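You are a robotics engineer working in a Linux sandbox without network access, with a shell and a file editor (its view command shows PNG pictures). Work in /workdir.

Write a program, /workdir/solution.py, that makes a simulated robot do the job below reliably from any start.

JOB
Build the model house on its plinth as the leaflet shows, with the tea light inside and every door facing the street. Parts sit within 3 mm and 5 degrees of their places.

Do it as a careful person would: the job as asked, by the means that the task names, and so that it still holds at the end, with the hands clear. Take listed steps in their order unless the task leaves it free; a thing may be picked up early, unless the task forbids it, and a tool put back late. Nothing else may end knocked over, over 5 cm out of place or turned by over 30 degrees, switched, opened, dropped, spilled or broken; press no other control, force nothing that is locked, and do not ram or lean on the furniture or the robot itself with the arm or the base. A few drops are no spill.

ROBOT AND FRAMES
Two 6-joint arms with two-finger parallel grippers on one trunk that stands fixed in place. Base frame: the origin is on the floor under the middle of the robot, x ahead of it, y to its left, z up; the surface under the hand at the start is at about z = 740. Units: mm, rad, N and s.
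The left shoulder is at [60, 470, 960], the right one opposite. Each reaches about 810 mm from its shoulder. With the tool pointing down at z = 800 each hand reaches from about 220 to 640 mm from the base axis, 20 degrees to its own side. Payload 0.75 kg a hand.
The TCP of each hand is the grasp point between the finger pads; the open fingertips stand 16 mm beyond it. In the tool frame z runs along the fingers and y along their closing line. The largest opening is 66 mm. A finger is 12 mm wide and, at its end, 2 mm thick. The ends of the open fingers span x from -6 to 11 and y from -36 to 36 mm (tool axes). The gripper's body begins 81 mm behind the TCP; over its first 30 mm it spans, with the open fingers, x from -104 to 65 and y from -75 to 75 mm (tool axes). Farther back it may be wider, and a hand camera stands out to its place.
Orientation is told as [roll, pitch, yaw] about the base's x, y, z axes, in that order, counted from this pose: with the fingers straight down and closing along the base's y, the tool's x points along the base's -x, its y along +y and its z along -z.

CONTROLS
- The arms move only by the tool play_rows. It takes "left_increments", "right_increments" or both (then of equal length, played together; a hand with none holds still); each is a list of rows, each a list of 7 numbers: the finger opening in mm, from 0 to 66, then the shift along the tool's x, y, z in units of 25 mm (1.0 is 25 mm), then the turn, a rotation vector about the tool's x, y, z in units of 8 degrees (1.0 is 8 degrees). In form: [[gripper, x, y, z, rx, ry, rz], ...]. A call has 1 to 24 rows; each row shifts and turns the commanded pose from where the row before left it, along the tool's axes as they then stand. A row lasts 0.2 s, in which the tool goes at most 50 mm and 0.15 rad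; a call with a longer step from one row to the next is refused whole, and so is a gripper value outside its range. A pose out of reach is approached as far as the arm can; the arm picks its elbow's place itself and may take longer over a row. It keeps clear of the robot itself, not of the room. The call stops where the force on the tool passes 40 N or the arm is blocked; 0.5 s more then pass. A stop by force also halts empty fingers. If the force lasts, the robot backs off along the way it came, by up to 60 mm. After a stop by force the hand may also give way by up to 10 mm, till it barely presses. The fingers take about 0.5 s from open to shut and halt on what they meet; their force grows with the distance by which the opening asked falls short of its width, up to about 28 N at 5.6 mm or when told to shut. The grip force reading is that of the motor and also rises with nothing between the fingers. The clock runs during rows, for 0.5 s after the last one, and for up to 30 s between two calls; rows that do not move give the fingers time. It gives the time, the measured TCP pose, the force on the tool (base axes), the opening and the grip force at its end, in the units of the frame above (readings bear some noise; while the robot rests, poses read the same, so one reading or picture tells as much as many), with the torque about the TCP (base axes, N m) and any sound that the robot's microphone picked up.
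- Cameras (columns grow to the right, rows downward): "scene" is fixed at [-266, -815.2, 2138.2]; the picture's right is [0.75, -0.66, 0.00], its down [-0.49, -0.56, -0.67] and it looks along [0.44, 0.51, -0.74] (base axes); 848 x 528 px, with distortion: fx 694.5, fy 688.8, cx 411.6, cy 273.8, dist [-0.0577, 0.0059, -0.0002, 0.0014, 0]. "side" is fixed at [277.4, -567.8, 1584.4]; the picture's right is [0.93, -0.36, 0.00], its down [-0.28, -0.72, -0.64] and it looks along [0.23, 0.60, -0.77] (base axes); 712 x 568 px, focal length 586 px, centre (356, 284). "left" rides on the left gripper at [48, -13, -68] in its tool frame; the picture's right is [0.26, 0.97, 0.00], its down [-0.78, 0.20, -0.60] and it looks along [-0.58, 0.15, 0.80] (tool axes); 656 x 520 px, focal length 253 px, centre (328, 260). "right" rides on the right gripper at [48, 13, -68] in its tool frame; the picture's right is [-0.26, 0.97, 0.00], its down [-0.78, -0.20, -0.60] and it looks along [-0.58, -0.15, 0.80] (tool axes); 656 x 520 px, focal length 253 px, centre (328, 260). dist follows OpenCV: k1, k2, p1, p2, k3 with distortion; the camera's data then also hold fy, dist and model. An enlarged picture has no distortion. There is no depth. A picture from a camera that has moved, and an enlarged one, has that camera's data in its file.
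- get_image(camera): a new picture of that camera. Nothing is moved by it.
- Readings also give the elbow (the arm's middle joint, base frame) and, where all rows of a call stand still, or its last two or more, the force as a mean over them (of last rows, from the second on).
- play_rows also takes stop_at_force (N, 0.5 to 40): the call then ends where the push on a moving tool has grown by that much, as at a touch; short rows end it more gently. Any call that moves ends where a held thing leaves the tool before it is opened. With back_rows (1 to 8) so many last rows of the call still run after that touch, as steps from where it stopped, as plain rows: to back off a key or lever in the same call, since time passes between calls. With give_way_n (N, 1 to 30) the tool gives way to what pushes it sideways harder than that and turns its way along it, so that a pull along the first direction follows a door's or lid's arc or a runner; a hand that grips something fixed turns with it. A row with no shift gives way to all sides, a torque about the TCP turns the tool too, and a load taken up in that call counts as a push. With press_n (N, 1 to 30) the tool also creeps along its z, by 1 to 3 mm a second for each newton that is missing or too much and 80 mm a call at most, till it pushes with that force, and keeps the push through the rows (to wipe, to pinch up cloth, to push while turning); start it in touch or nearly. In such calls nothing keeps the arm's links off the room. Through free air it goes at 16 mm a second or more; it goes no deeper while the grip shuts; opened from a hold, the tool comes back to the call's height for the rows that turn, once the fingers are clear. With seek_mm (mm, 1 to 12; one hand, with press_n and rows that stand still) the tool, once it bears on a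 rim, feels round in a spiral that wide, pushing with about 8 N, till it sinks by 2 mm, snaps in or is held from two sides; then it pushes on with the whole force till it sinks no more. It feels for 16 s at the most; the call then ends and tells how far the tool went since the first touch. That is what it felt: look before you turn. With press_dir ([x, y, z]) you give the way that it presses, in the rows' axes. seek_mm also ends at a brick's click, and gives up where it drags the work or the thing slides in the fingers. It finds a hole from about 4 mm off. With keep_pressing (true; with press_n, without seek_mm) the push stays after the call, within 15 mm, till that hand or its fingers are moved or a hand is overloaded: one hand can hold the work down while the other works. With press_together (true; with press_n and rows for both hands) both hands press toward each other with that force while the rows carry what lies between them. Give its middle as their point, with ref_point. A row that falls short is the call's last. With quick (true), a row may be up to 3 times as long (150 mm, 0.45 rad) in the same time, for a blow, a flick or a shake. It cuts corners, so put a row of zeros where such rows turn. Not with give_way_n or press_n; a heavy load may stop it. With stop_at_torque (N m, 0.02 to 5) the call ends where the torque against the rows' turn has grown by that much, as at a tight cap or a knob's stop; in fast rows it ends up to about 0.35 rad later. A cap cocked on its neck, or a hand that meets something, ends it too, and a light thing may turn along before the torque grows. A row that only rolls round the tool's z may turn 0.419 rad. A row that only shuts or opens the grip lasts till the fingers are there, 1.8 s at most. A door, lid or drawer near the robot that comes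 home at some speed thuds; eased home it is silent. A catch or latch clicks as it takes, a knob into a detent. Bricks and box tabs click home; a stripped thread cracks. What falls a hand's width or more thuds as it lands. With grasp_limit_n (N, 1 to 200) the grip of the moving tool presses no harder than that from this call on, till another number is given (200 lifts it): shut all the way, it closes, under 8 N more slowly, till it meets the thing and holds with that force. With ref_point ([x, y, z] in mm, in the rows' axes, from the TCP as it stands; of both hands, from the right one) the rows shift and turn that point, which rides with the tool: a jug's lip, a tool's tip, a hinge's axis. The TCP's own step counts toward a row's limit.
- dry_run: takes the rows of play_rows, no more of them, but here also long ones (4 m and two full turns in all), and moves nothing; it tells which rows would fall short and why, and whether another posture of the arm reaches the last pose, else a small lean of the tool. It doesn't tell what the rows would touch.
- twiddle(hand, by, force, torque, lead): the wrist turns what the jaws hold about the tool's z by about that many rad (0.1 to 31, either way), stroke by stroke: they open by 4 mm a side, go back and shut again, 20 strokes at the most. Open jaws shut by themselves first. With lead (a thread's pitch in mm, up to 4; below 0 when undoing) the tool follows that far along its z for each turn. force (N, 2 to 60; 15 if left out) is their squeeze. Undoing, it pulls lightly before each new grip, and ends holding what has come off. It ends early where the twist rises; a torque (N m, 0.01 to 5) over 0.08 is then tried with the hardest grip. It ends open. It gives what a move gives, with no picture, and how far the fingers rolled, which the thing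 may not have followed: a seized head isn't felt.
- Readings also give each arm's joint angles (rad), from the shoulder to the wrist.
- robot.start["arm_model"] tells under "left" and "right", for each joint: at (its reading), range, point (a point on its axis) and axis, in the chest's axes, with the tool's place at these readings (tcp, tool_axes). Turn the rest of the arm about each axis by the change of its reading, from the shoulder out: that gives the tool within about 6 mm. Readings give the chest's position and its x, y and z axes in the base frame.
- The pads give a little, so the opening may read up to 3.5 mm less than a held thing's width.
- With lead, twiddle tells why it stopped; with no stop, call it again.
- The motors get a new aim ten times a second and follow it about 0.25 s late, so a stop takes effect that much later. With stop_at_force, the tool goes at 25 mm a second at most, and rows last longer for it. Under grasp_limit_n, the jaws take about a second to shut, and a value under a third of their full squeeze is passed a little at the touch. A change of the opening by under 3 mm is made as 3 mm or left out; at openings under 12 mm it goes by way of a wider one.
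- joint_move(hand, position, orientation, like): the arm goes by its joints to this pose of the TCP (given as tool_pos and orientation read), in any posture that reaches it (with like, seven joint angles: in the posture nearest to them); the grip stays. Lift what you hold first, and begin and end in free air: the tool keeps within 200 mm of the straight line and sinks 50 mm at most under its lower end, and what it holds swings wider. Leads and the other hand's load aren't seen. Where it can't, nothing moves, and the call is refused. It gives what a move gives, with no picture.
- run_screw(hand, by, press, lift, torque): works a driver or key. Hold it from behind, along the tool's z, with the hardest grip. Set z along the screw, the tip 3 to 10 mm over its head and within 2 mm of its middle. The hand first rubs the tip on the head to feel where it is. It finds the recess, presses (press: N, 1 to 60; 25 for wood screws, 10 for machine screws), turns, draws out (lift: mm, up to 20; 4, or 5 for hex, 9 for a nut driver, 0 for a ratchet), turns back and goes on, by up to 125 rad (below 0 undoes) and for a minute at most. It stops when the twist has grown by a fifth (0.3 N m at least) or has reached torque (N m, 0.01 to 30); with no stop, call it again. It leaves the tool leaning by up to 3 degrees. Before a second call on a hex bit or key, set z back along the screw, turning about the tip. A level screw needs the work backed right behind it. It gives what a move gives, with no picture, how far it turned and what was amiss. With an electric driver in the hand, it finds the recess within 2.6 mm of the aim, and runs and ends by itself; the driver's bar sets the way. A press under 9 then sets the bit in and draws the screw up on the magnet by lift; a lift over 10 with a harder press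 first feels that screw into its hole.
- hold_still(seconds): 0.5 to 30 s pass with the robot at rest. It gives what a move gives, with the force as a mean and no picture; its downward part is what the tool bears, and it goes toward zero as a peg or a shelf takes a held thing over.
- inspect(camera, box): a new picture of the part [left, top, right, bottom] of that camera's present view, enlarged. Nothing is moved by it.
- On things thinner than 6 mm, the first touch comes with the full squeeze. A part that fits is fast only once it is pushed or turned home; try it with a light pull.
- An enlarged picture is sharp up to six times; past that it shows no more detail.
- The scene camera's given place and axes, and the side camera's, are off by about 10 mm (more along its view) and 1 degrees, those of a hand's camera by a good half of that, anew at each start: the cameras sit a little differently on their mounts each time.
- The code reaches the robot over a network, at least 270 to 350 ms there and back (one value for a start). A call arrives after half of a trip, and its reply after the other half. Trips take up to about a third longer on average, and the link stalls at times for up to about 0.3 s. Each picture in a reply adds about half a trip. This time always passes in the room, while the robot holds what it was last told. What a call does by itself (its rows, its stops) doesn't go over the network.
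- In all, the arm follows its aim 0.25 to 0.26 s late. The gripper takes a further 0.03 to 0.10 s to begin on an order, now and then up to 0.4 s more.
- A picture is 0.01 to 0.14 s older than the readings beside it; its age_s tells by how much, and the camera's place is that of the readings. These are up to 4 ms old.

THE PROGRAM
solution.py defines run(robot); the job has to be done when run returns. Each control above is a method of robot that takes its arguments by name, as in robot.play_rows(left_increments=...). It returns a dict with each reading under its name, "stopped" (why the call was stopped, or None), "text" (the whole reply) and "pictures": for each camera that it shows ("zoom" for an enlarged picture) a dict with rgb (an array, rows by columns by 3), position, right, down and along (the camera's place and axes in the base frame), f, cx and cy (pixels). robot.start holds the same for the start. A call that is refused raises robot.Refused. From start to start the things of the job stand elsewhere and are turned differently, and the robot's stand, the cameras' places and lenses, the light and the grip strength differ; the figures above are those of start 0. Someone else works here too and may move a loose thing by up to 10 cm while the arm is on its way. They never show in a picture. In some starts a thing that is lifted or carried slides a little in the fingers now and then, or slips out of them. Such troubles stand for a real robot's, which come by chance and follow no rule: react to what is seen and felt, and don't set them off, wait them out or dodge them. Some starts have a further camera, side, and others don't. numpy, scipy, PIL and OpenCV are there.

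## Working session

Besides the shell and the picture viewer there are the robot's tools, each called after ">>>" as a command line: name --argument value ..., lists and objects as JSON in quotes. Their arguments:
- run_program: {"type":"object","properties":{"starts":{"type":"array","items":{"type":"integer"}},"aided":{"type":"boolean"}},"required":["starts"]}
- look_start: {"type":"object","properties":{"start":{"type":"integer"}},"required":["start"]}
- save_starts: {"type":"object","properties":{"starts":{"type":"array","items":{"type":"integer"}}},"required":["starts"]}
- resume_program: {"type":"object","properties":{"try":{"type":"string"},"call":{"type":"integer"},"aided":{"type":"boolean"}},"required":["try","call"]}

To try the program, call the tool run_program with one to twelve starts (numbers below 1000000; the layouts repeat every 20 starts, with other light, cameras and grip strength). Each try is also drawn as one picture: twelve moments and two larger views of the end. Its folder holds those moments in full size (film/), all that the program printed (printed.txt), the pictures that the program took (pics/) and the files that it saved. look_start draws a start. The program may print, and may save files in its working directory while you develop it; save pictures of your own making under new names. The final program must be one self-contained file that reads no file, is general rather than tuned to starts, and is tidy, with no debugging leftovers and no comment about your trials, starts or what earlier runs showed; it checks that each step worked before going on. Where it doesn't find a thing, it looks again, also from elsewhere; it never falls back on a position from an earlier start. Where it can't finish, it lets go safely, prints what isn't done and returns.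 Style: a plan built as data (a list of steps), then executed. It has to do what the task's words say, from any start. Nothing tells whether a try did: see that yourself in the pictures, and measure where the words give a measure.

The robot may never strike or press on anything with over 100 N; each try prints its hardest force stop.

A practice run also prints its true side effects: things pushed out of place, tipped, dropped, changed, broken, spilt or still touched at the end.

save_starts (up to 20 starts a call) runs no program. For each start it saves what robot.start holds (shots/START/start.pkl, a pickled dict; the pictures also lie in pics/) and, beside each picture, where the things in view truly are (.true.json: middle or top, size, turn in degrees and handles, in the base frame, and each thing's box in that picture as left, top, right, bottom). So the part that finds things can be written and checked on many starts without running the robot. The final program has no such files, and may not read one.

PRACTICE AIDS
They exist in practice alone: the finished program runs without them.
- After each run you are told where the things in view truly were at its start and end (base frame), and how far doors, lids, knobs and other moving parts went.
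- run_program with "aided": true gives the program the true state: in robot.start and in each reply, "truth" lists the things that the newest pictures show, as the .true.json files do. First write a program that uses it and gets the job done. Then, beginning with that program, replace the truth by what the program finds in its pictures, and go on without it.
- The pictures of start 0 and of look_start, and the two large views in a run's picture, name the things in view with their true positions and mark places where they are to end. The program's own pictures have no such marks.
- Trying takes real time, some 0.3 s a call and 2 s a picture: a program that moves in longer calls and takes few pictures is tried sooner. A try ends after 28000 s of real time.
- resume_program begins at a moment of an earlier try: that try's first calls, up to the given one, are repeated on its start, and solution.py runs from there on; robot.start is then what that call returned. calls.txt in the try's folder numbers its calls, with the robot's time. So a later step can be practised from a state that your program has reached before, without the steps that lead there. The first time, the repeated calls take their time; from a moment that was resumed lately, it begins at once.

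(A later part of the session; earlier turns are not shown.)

```bash
cd /workdir && ls && wc -l src/*.py dev/*.py && cat dev/build.py && cat dev/log.py
```

```text
dev
pics
runs
shots
show_truth.py
solution.py
src
start0
    79 src/a_base.py
    55 src/a_colour.py
   134 src/b_mesh.py
   173 src/c_fit.py
   101 src/d_kin.py
   219 src/e_parts.py
   174 src/e_search.py
    66 src/f_room.py
   230 src/g_arm.py
   129 src/h_site.py
   151 src/i_plan.py
    21 src/j_steps.py
   338 src/k_build.py
    16 dev/a1.py
     3 dev/build.py
    17 dev/c1.py
     9 dev/c2.py
    17 dev/c3.py
    28 dev/c4.py
    17 dev/c5.py
    20 dev/common.py
     8 dev/crop.py
    16 dev/d1.py
    15 dev/d2.py
    13 dev/d3.py
     7 dev/d4.py
     7 dev/d5.py
    16 dev/e1.py
    20 dev/e2.py
    35 dev/e3.py
    27 dev/e4.py
    17 dev/e5.py
     8 dev/e6.py
    72 dev/explib.py
    11 dev/f1.py
    15 dev/f2.py
    62 dev/fd2.py
    50 dev/fitdims.py
     6 dev/g1.py
    21 dev/g2.py
    10 dev/g3.py
    40 dev/g4.py
    20 dev/kin.py
    26 dev/l1.py
    38 dev/l2.py
    29 dev/l3.py
    44 dev/lab.py
    63 dev/log.py
    13 dev/mont.py
    29 dev/p1.py
    11 dev/p2.py
    17 dev/s1.py
    12 dev/s2.py
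    32 dev/s3.py
    10 dev/s4.py
     9 dev/s5.py
    84 dev/shapes0.py
    11 dev/t1.py
    15 dev/t2.py
     8 dev/v1.py
    15 dev/v2.py
    12 dev/v3.py
     5 dev/v4.py
    28 dev/x1.py
    16 dev/x1a.py
    16 dev/x1b.py
    63 dev/x2.py
     7 dev/x2a.py
  3106 total
import glob,sys
files=sorted(glob.glob('/workdir/src/*.py'))+['/workdir/dev/'+a for a in sys.argv[1:]]
open('/workdir/solution.py','w').write('\n\n'.join(open(f).read() for f in files))
import pickle, time, traceback, json
NOTES=open('notes.txt','w',buffering=1); np.set_printoptions(precision=1,suppress=True,linewidth=250)
LOGF=open('log.pkl','wb'); ST=dict(n=0,clock=0,pending=None,b=None,truth=None,view=0,quiet=0)
def note(*a): print(f"[{ST['n']} {ST['clock']:.0f}s]",*a,file=NOTES)
def pack(v): return dict(pic=dict(rgb=v.rgb,f=v.f,cx=v.centre[0]+.5,cy=v.centre[1]+.5),pose=v.pose,seats=[s for _,s in v.screens],paving=v.paving,joints=v.joints)
def six(g): return f"{g[:3]} {g[3:]/DEG}"
def flush():
    if ST['pending']:
        v,d=ST['pending']; b=ST['b']; ST['pending']=None
        held=[a.load.thing for a in b.arms.values() if a.load]
        d.update(after=[(t.name,t.pose) for t in b.site.things+held],pose_after=v.pose); pickle.dump(d,LOGF); LOGF.flush()
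class Spy:
    def __init__(s,r): s.r=r; s.start=r.start
    def __getattr__(s,n):
        def call(**k):
            flush(); rep=getattr(s.r,n)(**k); ST['n']+=1; ST['clock']=rep.get('clock',ST['clock']); ST['truth']=rep.get('truth'); ST['reply']=rep
            if rep.get('stopped') or 'out of reach' in rep['text']: note('STOP',rep.get('stopped'),rep['text'][:500].replace('\n',' '))
            elif 'sound' in rep['text'] or 'heard' in rep['text']: note('SOUND',[l for l in rep['text'].split('\n') if 'sound' in l or 'heard' in l])
            return rep
        return call
def hook(cls,name,after,before=None):
    f=getattr(cls,name)
    def g(self,*a,**k):
        pre=before(self,*a,**k) if before else None; r=f(self,*a,**k); after(self,r,pre,*a,**k); return r
    setattr(cls,name,g)
def _snap(arm,v,pre,*a,**k):
    b=ST['b']; held=[x.load.thing for x in b.arms.values() if x.load]; ST['view']+=1
    ST['pending']=v,dict(pack(v),i=ST['view'],n=ST['n'],hand=arm.hand,before=[(t.name,t.pose) for t in b.site.things+held],truth=ST['truth'],faults=arm.link.faults,held=bool(held))
hook(Arm,'snap',_snap)
hook(Builder,'__init__',lambda s,r,p,*a: ST.update(b=s))
hook(Site,'calibrate',lambda s,r,p,a: note('cal',a.hand,np.array([apart(c,a.link.camera(q))[0] for q,c,w in a.link.sightings])))
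def W(): return shift(548,-22,766)@inv(ST['b'].site.plinth.pose)
def where(t): P=W()@t.pose; return f"{apply(P,t.shape.middle)} y{heading(P)/DEG:.0f} t{np.degrees(np.arccos(np.clip(P[2,2],-1,1))):.0f}"
def _census(s,r,pre,names,areas):
    for t in s.things:
        if t not in pre: note('  found',t.name,where(t),f'{t.colour:.2f}/{t.edges:.2f}')
    if r: note('  MISSING',r)
hook(Site,'census',_census,lambda s,*a: s.things)
def _move(s,r,pre,step):
    t,tr=r; f=lambda T:f"{np.degrees(np.arccos(-T[2,2])):.0f}{'^' if T[2,0]>0 else 'v'}"
    note('PLAN',step.title,':',t.name,where(t),tr.arm.hand,f'w{tr.grasp.width} at',(tr.grasp.tool@[*PAD,1])[:3],f(t.pose@tr.grasp.tool),f(tr.pose@tr.grasp.tool),f'skew {tr.skew/DEG:.0f} cost {tr.cost:.0f}','FINAL' if tr.final else (W()@tr.pose)[:3,3])
hook(Builder,'next_move',_move)
hook(Search,'near',lambda s,r,p,pose,d: note(f" view{ST['view']}",s.name,f'{r.colour:.2f}/{r.edges:.2f} moved '+six(gap(nearest_twin(s.kind,r.pose,pose),pose)) if r else 'NOT SEEN'))
hook(Search,'right_way_round',lambda s,r,p,t,l=1: l>1 and r is not t and note('  TURNED',six(gap(r.pose,t.pose)),r.merit/t.merit))
def _slide(a,r,pre,goal,pace=CAREFUL):
    if pace==GENTLE:
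        g=a.load.grip if a.load else np.eye(4); note('   slide',gap(goal@g,pre@g)[:3],'miss',six(gap(a.tool@g,goal@g)),'F',ST['reply'][a.hand+'_contact_force'],'lag',(a.joints-a.command)*1e3)
hook(Arm,'slide',_slide,lambda a,*x,**k:a.tool)
hook(Arm,'set_fingers',lambda a,r,p,o: note('  fingers',round(o,1),'->',a.opening))
hook(Arm,'press',lambda a,r,p,pose,push: note('  pressed',a.offset(pose)))
hook(Builder,'as_reached',lambda s,r,p,arm,v,sup: note('  support',six(gap(sup.pose,p)),'reckoned',six(gap(r,sup.pose))),lambda s,arm,v,sup:sup.pose)
def _seated(s,r,pre,arm,step,part): note(' SEATED' if r else ' NOT SEATED',step.title)
hook(Builder,'check_seated',_seated)
_print=print
def print(*a,**k):
    if not k: note('PRINT',*a)
    _print(*a,**k)
_run=run
def run(robot):
    t=time.process_time()
    try: _run(Spy(robot))
    except Exception as e: note(traceback.format_exc()); _print('CRASH',repr(e)[:200])
    flush(); note('cpu',time.process_time()-t)
```

```bash
cd /workdir && cat src/a*.py src/b*.py src/c*.py
```

```text
"""Builds the model house on its plinth, guided by the two hand cameras."""

import itertools
from collections import namedtuple
from functools import cache, cached_property, partial

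import cv2
import numpy as np
from scipy.spatial import ConvexHull
from scipy.spatial.transform import Rotation

# ----------------------------------------------------------------------------------------------
# Rigid motions, as 4 x 4 matrices. Lengths are in mm.
# ----------------------------------------------------------------------------------------------

DEG = np.pi / 180
X, Y, Z = np.eye(3)
RANDOM = np.random.default_rng(0)


def shift(x=0.0, y=0.0, z=0.0):
    pose = np.eye(4)
    pose[:3, 3] = x, y, z
    return pose


def turn(axis, angle):
    """The turn about axis 0, 1 or 2."""
    i, j = (axis + 1) % 3, (axis + 2) % 3
    pose = np.eye(4)
    pose[i, i] = pose[j, j] = np.cos(angle)
    pose[j, i] = np.sin(angle)
    pose[i, j] = -pose[j, i]
    return pose


def frame(position, axes):
    pose = shift(*position)
    pose[:3, :3] = axes
    return pose


def inv(pose):
    return frame(-pose[:3, :3].T @ pose[:3, 3], pose[:3, :3].T)


def apply(pose, points):
    return np.asarray(points, float) @ pose[:3, :3].T + pose[:3, 3]


def nudged(pose, step):
    """The pose shifted by step[:3] and turned about its own origin by step[3:], in base axes."""
    turned = cv2.Rodrigues(np.array(step[3:], float))[0] @ pose[:3, :3]
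    return frame(pose[:3, 3] + step[:3], turned)


def gap(pose, other):
    """The step that nudges the other pose onto this one."""
    spin = Rotation.from_matrix(pose[:3, :3] @ other[:3, :3].T).as_rotvec()
    return np.concatenate([pose[:3, 3] - other[:3, 3], spin])


def apart(pose, other):
    """Distance and angle between two poses."""
    step = gap(pose, other)
    return np.linalg.norm(step[:3]), np.linalg.norm(step[3:])


def heading(pose):
    return np.arctan2(pose[1, 0] - pose[0, 1], pose[0, 0] + pose[1, 1])


def unit(vectors):
    return vectors / np.maximum(np.linalg.norm(vectors, axis=-1, keepdims=True), 1e-9)


def spread(mm, degrees):
    """Standard deviations of a pose; each argument is one number or three."""
    return np.concatenate([np.broadcast_to(mm, 3), np.broadcast_to(degrees, 3) * DEG])
# ----------------------------------------------------------------------------------------------
# Colours. A tint is log(red / green), log(blue / green) and log brightness, counted from the paving's.
# ----------------------------------------------------------------------------------------------

# Each material's tint, the drift of its hue with brightness, its scatter, and its share of the background.
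PALETTE = {
    "table": ((-0.20, -0.06, -0.30), (0.01, 0.06), (0.02, 0.02, 0.20), 0.35),
    "wood": ((0.13, -0.30, -0.25), (-0.07, 0.20), (0.02, 0.05, 0.28), 0.30),
    "white": ((0.02, -0.03, -0.20), (-0.05, 0.15), (0.03, 0.04, 0.40), 0.02),
    "paving": ((0.00, 0.00, -0.05), (-0.01, 0.07), (0.01, 0.02, 0.15), 0.01),
    "grey": ((-0.01, 0.03, -0.50), (0.03, -0.02), (0.02, 0.05, 0.30), 0.01),
    "dark": ((-0.10, -0.08, -1.35), (0.03, 0.06), (0.09, 0.08, 0.40), 0.01),
    "brown": ((0.01, -0.19, -1.56), (-0.02, 0.09), (0.15, 0.10, 0.30), 0.01),
    "steel": ((0.01, -0.10, -0.49), (-0.05, 0.15), (0.08, 0.10, 0.45), 0.00),
    "yellow": ((0.21, -1.16, -0.83), (-0.11, 0.26), (0.04, 0.22, 0.40), 0.00),
    "teal": ((-0.75, -0.05, -1.06), (0.12, 0.08), (0.18, 0.10, 0.50), 0.00),
    "pink": ((0.50, 0.06, -0.66), (-0.20, 0.05), (0.07, 0.07, 0.45), 0.00),
    "cream": ((0.10, -0.40, -0.33), (0.02, 0.17), (0.05, 0.09, 0.30), 0.00),
    "green": ((-0.33, -0.44, -1.36), (0.27, 0.14), (0.20, 0.15, 0.35), 0.00),
    "leaf": ((-0.45, -0.75, -1.10), (0.30, 0.40), (0.27, 0.20, 0.30), 0.00),
    "clay": ((0.58, -0.40, -1.05), (-0.22, 0.22), (0.09, 0.07, 0.35), 0.00),
    "red": ((0.80, -0.31, -0.75), (-0.25, 0.14), (0.07, 0.06, 0.30), 0.00),
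    "blue": ((-0.30, 0.45, -1.06), (-0.07, 0.08), (0.13, 0.16, 0.35), 0.00),
    "flame": ((0.24, -0.71, -0.37), (-0.24, 0.85), (0.05, 0.22, 0.25), 0.00),
}
MATERIALS, ANY = list(PALETTE), len(PALETTE)
USUAL_PAVING, CAMERA_SCATTER = np.array([0.01, -0.10, 5.17]), np.array([0.025, 0.03, 0.13])
TINT_LOW, TINT_STEP, TINT_COUNT = np.array([-1.7, -2.3, -3.3]), np.array([0.04, 0.05, 0.17]), (80, 68, 24)
UNSEEN = int(np.prod(TINT_COUNT))


def tints(rgb):
    red, green, blue = np.moveaxis(np.log(rgb.astype(np.float32) + 6), -1, 0)
    return np.stack([red - green, blue - green, (red + green + blue) / 3], -1)


def tint_codes(values):
    cells = np.rint((values - TINT_LOW) / TINT_STEP).astype(int)
    return np.ravel_multi_index(np.moveaxis(cells, -1, 0), TINT_COUNT, mode="clip")


def evidence_table():
    """By material and tint code: how strongly that tint speaks for the material and against the background."""
    values = TINT_LOW + TINT_STEP * np.indices(TINT_COUNT).reshape(3, -1).T
    densities, background = [], 0.04
    for tint, drift, scatter, share in PALETTE.values():
        off, scatter = values - tint, np.hypot(scatter, CAMERA_SCATTER)
        off[:, :2] -= off[:, 2:] * drift
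        densities.append(0.074 / scatter.prod() * (1 + ((off / scatter) ** 2).sum(1) / 5) ** -4)
        background = background + share * densities[-1]
    evidence = np.clip(np.log(np.array(densities) / background), -2.5, 2.5)
    return np.pad(evidence, ((0, 1), (0, 1))).astype(np.float32)


EVIDENCE = evidence_table()
# ----------------------------------------------------------------------------------------------
# Shapes: coloured faces, with sample points on their edges and on the faces themselves
# ----------------------------------------------------------------------------------------------

CREASE, ROUND, LINE = range(3)


def all_around(count):
    heights, angles = np.linspace(-1, 1, 2 * count + 1)[1::2], np.arange(count) * 2.399963
    return np.column_stack([np.sqrt(1 - heights ** 2) * [np.cos(angles), np.sin(angles)][i] for i in (0, 1)]
                           + [heights])


DIRECTIONS = all_around(160)


def oblong(x0, x1, y0, y1, z):
    return np.array([[x0, y0, z], [x1, y0, z], [x1, y1, z], [x0, y1, z]], float)


def centred(depth, width, z):
    return oblong(-depth / 2, depth / 2, -width / 2, width / 2, z)


def circle(radius, z, corners=20):
    angles = np.arange(corners) * 2 * np.pi / corners
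    return np.column_stack([radius * np.cos(angles), radius * np.sin(angles), np.full(corners, z)])


class Shape:
    def __init__(self, spacing=2.5):
        self.spacing = spacing
        self.polygons, self.strokes = [], []

    def face(self, corners, material, outlined=True):
        """A convex polygon, anticlockwise as seen from outside."""
        self.polygons.append((np.array(corners, float), MATERIALS.index(material), outlined))
        return self

    def loft(self, rings, materials, top=None, bottom=None, outlined=True):
        """The skin over a row of rings, with one material for each band or for all."""
        if isinstance(materials, str):
            materials = [materials] * len(rings)
        for low, high, material in zip(rings, rings[1:], materials):
            for i in range(len(low)):
                self.face([low[i - 1], low[i], high[i], high[i - 1]], material, outlined)
        if top:
            self.face(rings[-1], top, outlined)
        if bottom:
            self.face(rings[0][::-1], bottom, outlined)
        return self

    def print_on_end(self, x, y0, y1, z0, z1, material):
        """A printed patch on the end wall at x."""
        corners = np.array([[x, y0, z0], [x, y1, z0], [x, y1, z1], [x, y0, z1]])
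        return self.face(corners[::-1] if x < 0 else corners, material)

    def stroke(self, start, end, material):
        """A thin dark line on a level face."""
        self.strokes.append((np.array(start, float), np.array(end, float), MATERIALS.index(material)))

    def finish(self):
        normals = [unit(np.cross(p, np.roll(p, -1, 0)).sum(0)) for p, _, _ in self.polygons]
        quads = [(p[[0, i, i + 1, min(i + 2, len(p) - 1)]], normal, material)
                 for (p, material, _), normal in zip(self.polygons, normals)
                 for i in range(1, len(p) - 1, 2)]
        self.quads, self.normals, self.materials = (np.array(column) for column in zip(*quads))
        corners = self.quads.reshape(-1, 3)
        self.corners = corners[ConvexHull(corners).vertices]
        self.low, self.high = corners.min(0), corners.max(0)
        self.middle = (self.low + self.high) / 2
        self.radius = np.linalg.norm(corners - self.middle, axis=1).max()
        self.sample_edges(normals)
        self.sample_faces()
        return self

    def sample_edges(self, normals):
        owners = {}
        for (corners, material, outlined), normal in zip(self.polygons, normals):
            for a, b in zip(corners, np.roll(corners, -1, 0)) if outlined else ():
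                owners[tuple(a.round(2)), tuple(b.round(2))] = a, b, normal, material
        edges = [(a, b, Z, Z, material, material, LINE) for a, b, material in self.strokes]
        done = set()
        for (key_a, key_b), (a, b, normal, material) in owners.items():
            if (key_b, key_a) in done:
                continue
            done.add((key_a, key_b))
            other_normal, other = owners.get((key_b, key_a), (a, b, normal, ANY))[2:]
            smooth = other == material and normal @ other_normal > 0.78
            if not smooth or normal @ other_normal < 0.9999:
                edges.append((a, b, normal, other_normal, material, other, ROUND if smooth else CREASE))
        samples = []
        for a, b, *rest in edges:
            count = int(np.linalg.norm(b - a) / self.spacing + 0.637)
            samples += [(a + (b - a) * (i + 0.5) / count, unit(b - a), *rest) for i in range(count)]
        (self.points, self.tangents, self.left_normals, self.right_normals,
         self.left, self.right, self.kinds) = (np.array(column) for column in zip(*samples))

    def sample_faces(self, count=3000):
        """Spots on the faces, in such an order that any number of the first are evenly spread."""
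        triangles = np.concatenate([self.quads[:, :3], self.quads[:, [0, 2, 3]]])
        sides = triangles[:, 1:] - triangles[:, :1]
        areas = np.linalg.norm(np.cross(sides[:, 0], sides[:, 1]), axis=1) / 2
        draws = (np.arange(count)[:, None] + 0.5) * [0.6180340, 0.4142136, 0.7320508] % 1
        chosen, weights = np.searchsorted(np.cumsum(areas), draws[:, 0] * areas.sum()), draws[:, 1:]
        weights = np.where(weights.sum(1, keepdims=True) > 1, 1 - weights, weights)
        self.spots = triangles[chosen, 0] + np.einsum("nk,nkd->nd", weights, sides[chosen])
        self.spot_normals = self.normals[chosen % len(self.quads)]
        self.spot_materials = self.materials[chosen % len(self.quads)]
        self.area = areas.sum()

    @cached_property
    def exposure(self):
        """For each direction, the spots that show from there."""
        return np.array([~self.hides(self.middle + 300 * direction, self.spots) for direction in DIRECTIONS])

    def hides(self, eye, points, slack=0.05):
        """Which of the points the shape hides from the eye; all in the shape's own frame."""
        rays = points - eye
        reach = np.linalg.norm(rays, axis=1)
        along = np.clip(rays @ (self.middle - eye) / reach ** 2, 0, 1)
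        near = np.linalg.norm(eye + rays * along[:, None] - self.middle, axis=1) < self.radius
        hidden = np.zeros(len(points), bool)
        heights = np.einsum("fd,fd->f", eye - self.quads[:, 0], self.normals)
        facing = heights > 0
        if near.any() and facing.any():
            quads = self.quads[facing] - eye
            walls = unit(np.cross(quads, np.roll(quads, -1, 1)))
            rays = rays[near]
            behind = rays @ self.normals[facing].T + heights[facing] < -slack
            for k in range(4):
                behind &= rays @ walls[:, k].T < 1e-6
            hidden[near] = behind.any(1)
        return hidden
# ----------------------------------------------------------------------------------------------
# Fitting shapes to pictures
# ----------------------------------------------------------------------------------------------

class Body:
    """Something with a pose, and with a belief about that pose (None: it is taken as known)."""

    def __init__(self, shape, pose, doubt=None):
        self.shape, self.pose = shape, pose
        self.believe(doubt)

    def believe(self, doubt):
        self.expected, self.doubt = self.pose, doubt
        return self


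class View(Body):
    """A picture; its pose is the camera's."""

    def __init__(self, picture, pose, doubt=None, screens=(), paving=USUAL_PAVING):
        super().__init__(None, pose, doubt)
        self.rgb, self.f = picture["rgb"], picture["f"]
        self.centre = np.array([picture["cx"], picture["cy"]]) - 0.5
        self.size = np.array(self.rgb.shape[1::-1])
        self.screens, self.paving = screens, paving
        self.layers = {}

    def project(self, points):
        local = (points - self.pose[:3, 3]) @ self.pose[:3, :3]
        depth = np.maximum(local[..., 2], 1e-3)
        return local[..., :2] * (self.f / depth)[..., None] + self.centre, depth

    def contains(self, pixels, border=2):
        return ((pixels > border) & (pixels < self.size - 1 - border)).all(-1)

    def tones(self, blur):
        """The picture on a scale that gives shaded edges their due."""
        if blur not in self.layers:
            tones = np.log(self.rgb.astype(np.float32) + 25)
            self.layers[blur] = cv2.GaussianBlur(tones, (0, 0), blur)
        return self.layers[blur]

    @cached_property
    def codes(self):
        return tint_codes(tints(cv2.GaussianBlur(self.rgb, (0, 0), 0.6)) - self.paving)

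    def blockers(self, bodies):
        """The bodies and the hand's own fingers, as shapes with poses."""
        return [(body.shape, body.pose) for body in bodies] + [(shape, self.pose @ seat) for shape, seat in self.screens]

    def codes_beside(self, bodies):
        """The tint codes, blank along the border and where the bodies or the fingers are."""
        blank = np.pad(np.zeros(self.size[::-1] - 2, np.uint8), 1, constant_values=1)
        for shape, pose in self.blockers(bodies):
            pixels, depth = self.project(apply(pose, np.concatenate([shape.corners, shape.points])))
            if (depth > 5).sum() > 2:
                cv2.fillConvexPoly(blank, cv2.convexHull(np.rint(pixels[depth > 5]).astype(np.int32)), 1)
        return np.where(blank, UNSEEN, self.codes)

    def sees(self, points, bodies):
        """Which points are in the picture, and behind neither a body nor the hand's own fingers."""
        seen = self.contains(self.project(points)[0])
        for shape, pose in self.blockers(bodies):
            local = inv(pose)
            seen[seen] = ~shape.hides(apply(local, self.pose[:3, 3]), apply(local, points[seen]))
        return seen


def lookup(image, pixels):
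    pixels = pixels.astype(np.float32)
    return cv2.remap(image, pixels[..., 0], pixels[..., 1], cv2.INTER_LINEAR, borderMode=cv2.BORDER_REPLICATE)


class Outline:
    """The edge samples of one body that one view shows, and the image edges near them."""

    def __init__(self, view, body, bodies):
        self.view, self.body = view, body
        shape = body.shape
        to_eye = unit(apply(inv(body.pose), view.pose[:3, 3]) - shape.points)
        left = np.einsum("nd,nd->n", to_eye, shape.left_normals)
        right = np.einsum("nd,nd->n", to_eye, shape.right_normals)
        shown = np.where(shape.kinds == ROUND, left * right < 0, np.maximum(left, right) > 0.1)
        shown &= np.abs(np.einsum("nd,nd->n", to_eye, shape.tangents)) < 0.96
        shown[shown] = view.sees(apply(body.pose, shape.points[shown]), bodies)
        self.index = np.flatnonzero(shown)

    def place(self):
        self.points = apply(self.body.pose, self.body.shape.points[self.index])
        pixels, self.depth = self.view.project(self.points)
        return pixels

    def search(self, reach):
        """Rates every place within reach (mm) across each edge sample as an image edge."""
        view, shape = self.view, self.body.shape
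        self.anchors = self.place()
        ahead = self.points + 0.1 * shape.tangents[self.index] @ self.body.pose[:3, :3].T
        along = unit(view.project(ahead)[0] - self.anchors)
        self.across = np.column_stack([-along[:, 1], along[:, 0]])
        self.scale = view.f / self.depth
        span = max(reach * np.median(self.scale), 3.0)
        stride = 1 if span < 24 else 2 if span < 60 else 3
        steps = np.arange(-int(span / stride) - 3, int(span / stride) + 4) * stride
        line = self.anchors[:, None] + steps[:, None] * self.across[:, None]
        tones = view.tones(0.6 * stride)
        profile = sum(lookup(tones, line + k * stride * along[:, None]) for k in (-2, -1, 0, 1, 2)) / 5
        step = np.linalg.norm(profile[:, 3:-1] - profile[:, 1:-3], axis=2)
        ridge = (profile[:, 4:] + profile[:, :-4] - 2 * profile[:, 2:-2]).mean(2) * 1.5
        strength = np.where((shape.kinds[self.index] == LINE)[:, None], np.maximum(ridge, 0), step)
        before, peak, after = strength[:, :-2], strength[:, 1:-1], strength[:, 2:]
        bend = np.maximum(2 * peak - before - after, 1e-6)
        self.offsets = steps[3:-3] + stride * np.clip(0.5 * (after - before) / bend, -0.5, 0.5)
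        self.merits = np.where((peak >= before) & (peak > after), peak ** 2 / (peak ** 2 + 0.08 ** 2), 0)
        self.merits *= view.contains(line[:, 3:-3], 1)

    def pull(self, width):
        """For each sample, the likely offset (px) of its image edge, and how sure the match is."""
        moved = np.einsum("nd,nd->n", self.place() - self.anchors, self.across)
        offsets = self.offsets - moved[:, None]
        self.widths = np.hypot(width * self.scale, 0.5)
        weights = self.merits * np.exp(-0.5 * (offsets / self.widths[:, None]) ** 2)
        total = weights.sum(1)
        return (weights * offsets).sum(1) / (total + 1e-9), total / (total + 0.15)

    def slopes(self):
        """How far (px) each sample moves across its edge for a shift of it in the base frame."""
        view = self.view
        slant = (view.project(self.points)[0] - view.centre) / view.f
        local = np.column_stack([self.across, -np.einsum("nd,nd->n", self.across, slant)])
        return local * (view.f / self.depth)[:, None] @ view.pose[:3, :3].T


def fit(views, bodies, others=(), reach=3.0, finest=0.15):
    """Moves the doubtful bodies and views till the bodies' edges lie on image edges.

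    The others only hide things. Gives the outlines, and leaves an error estimate on what moved.
    """
    free = [item for item in (*views, *bodies) if item.doubt is not None]
    slots = {id(item): slice(6 * i, 6 * i + 6) for i, item in enumerate(free)}
    widths = np.geomspace(reach, finest, max(2, int(np.log(reach / finest) / 0.45) + 2))
    outlines = []
    for level, width in enumerate(widths):
        if level % 2 == 0:
            outlines = [Outline(view, body, (*bodies, *others)) for view in views for body in bodies]
            outlines = [outline for outline in outlines if len(outline.index) > 3]
            for outline in outlines:
                outline.search(2.5 * width + 0.5)
        for _ in range(4):
            hessian, gradient = np.zeros((6 * len(free),) * 2), np.zeros(6 * len(free))
            for item in free:
                slot = slots[id(item)]
                hessian[slot, slot] += np.diag(item.doubt ** -2.0)
                gradient[slot] += gap(item.expected, item.pose) / item.doubt ** 2
            for outline in outlines:
                offsets, sureness = outline.pull(width)
                slopes = outline.slopes()
                jacobian = np.zeros((len(offsets), len(gradient)))
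                for item, sign in (outline.body, 1), (outline.view, -1):
                    if item.doubt is not None:
                        levers = np.cross(outline.points - item.pose[:3, 3], slopes)
                        jacobian[:, slots[id(item)]] = sign * np.hstack([slopes, levers])
                weighted = jacobian.T * (0.25 * sureness / outline.widths ** 2)
                hessian += weighted @ jacobian
                gradient += weighted @ offsets
            covariance = np.linalg.inv(hessian)
            step = covariance @ gradient
            for item in free:
                item.pose = nudged(item.pose, 1.3 * step[slots[id(item)]])
    for item in free:
        item.covariance = covariance[slots[id(item)], slots[id(item)]]
    for outline in outlines:
        outline.support = outline.pull(finest)[1]
    return outlines
```

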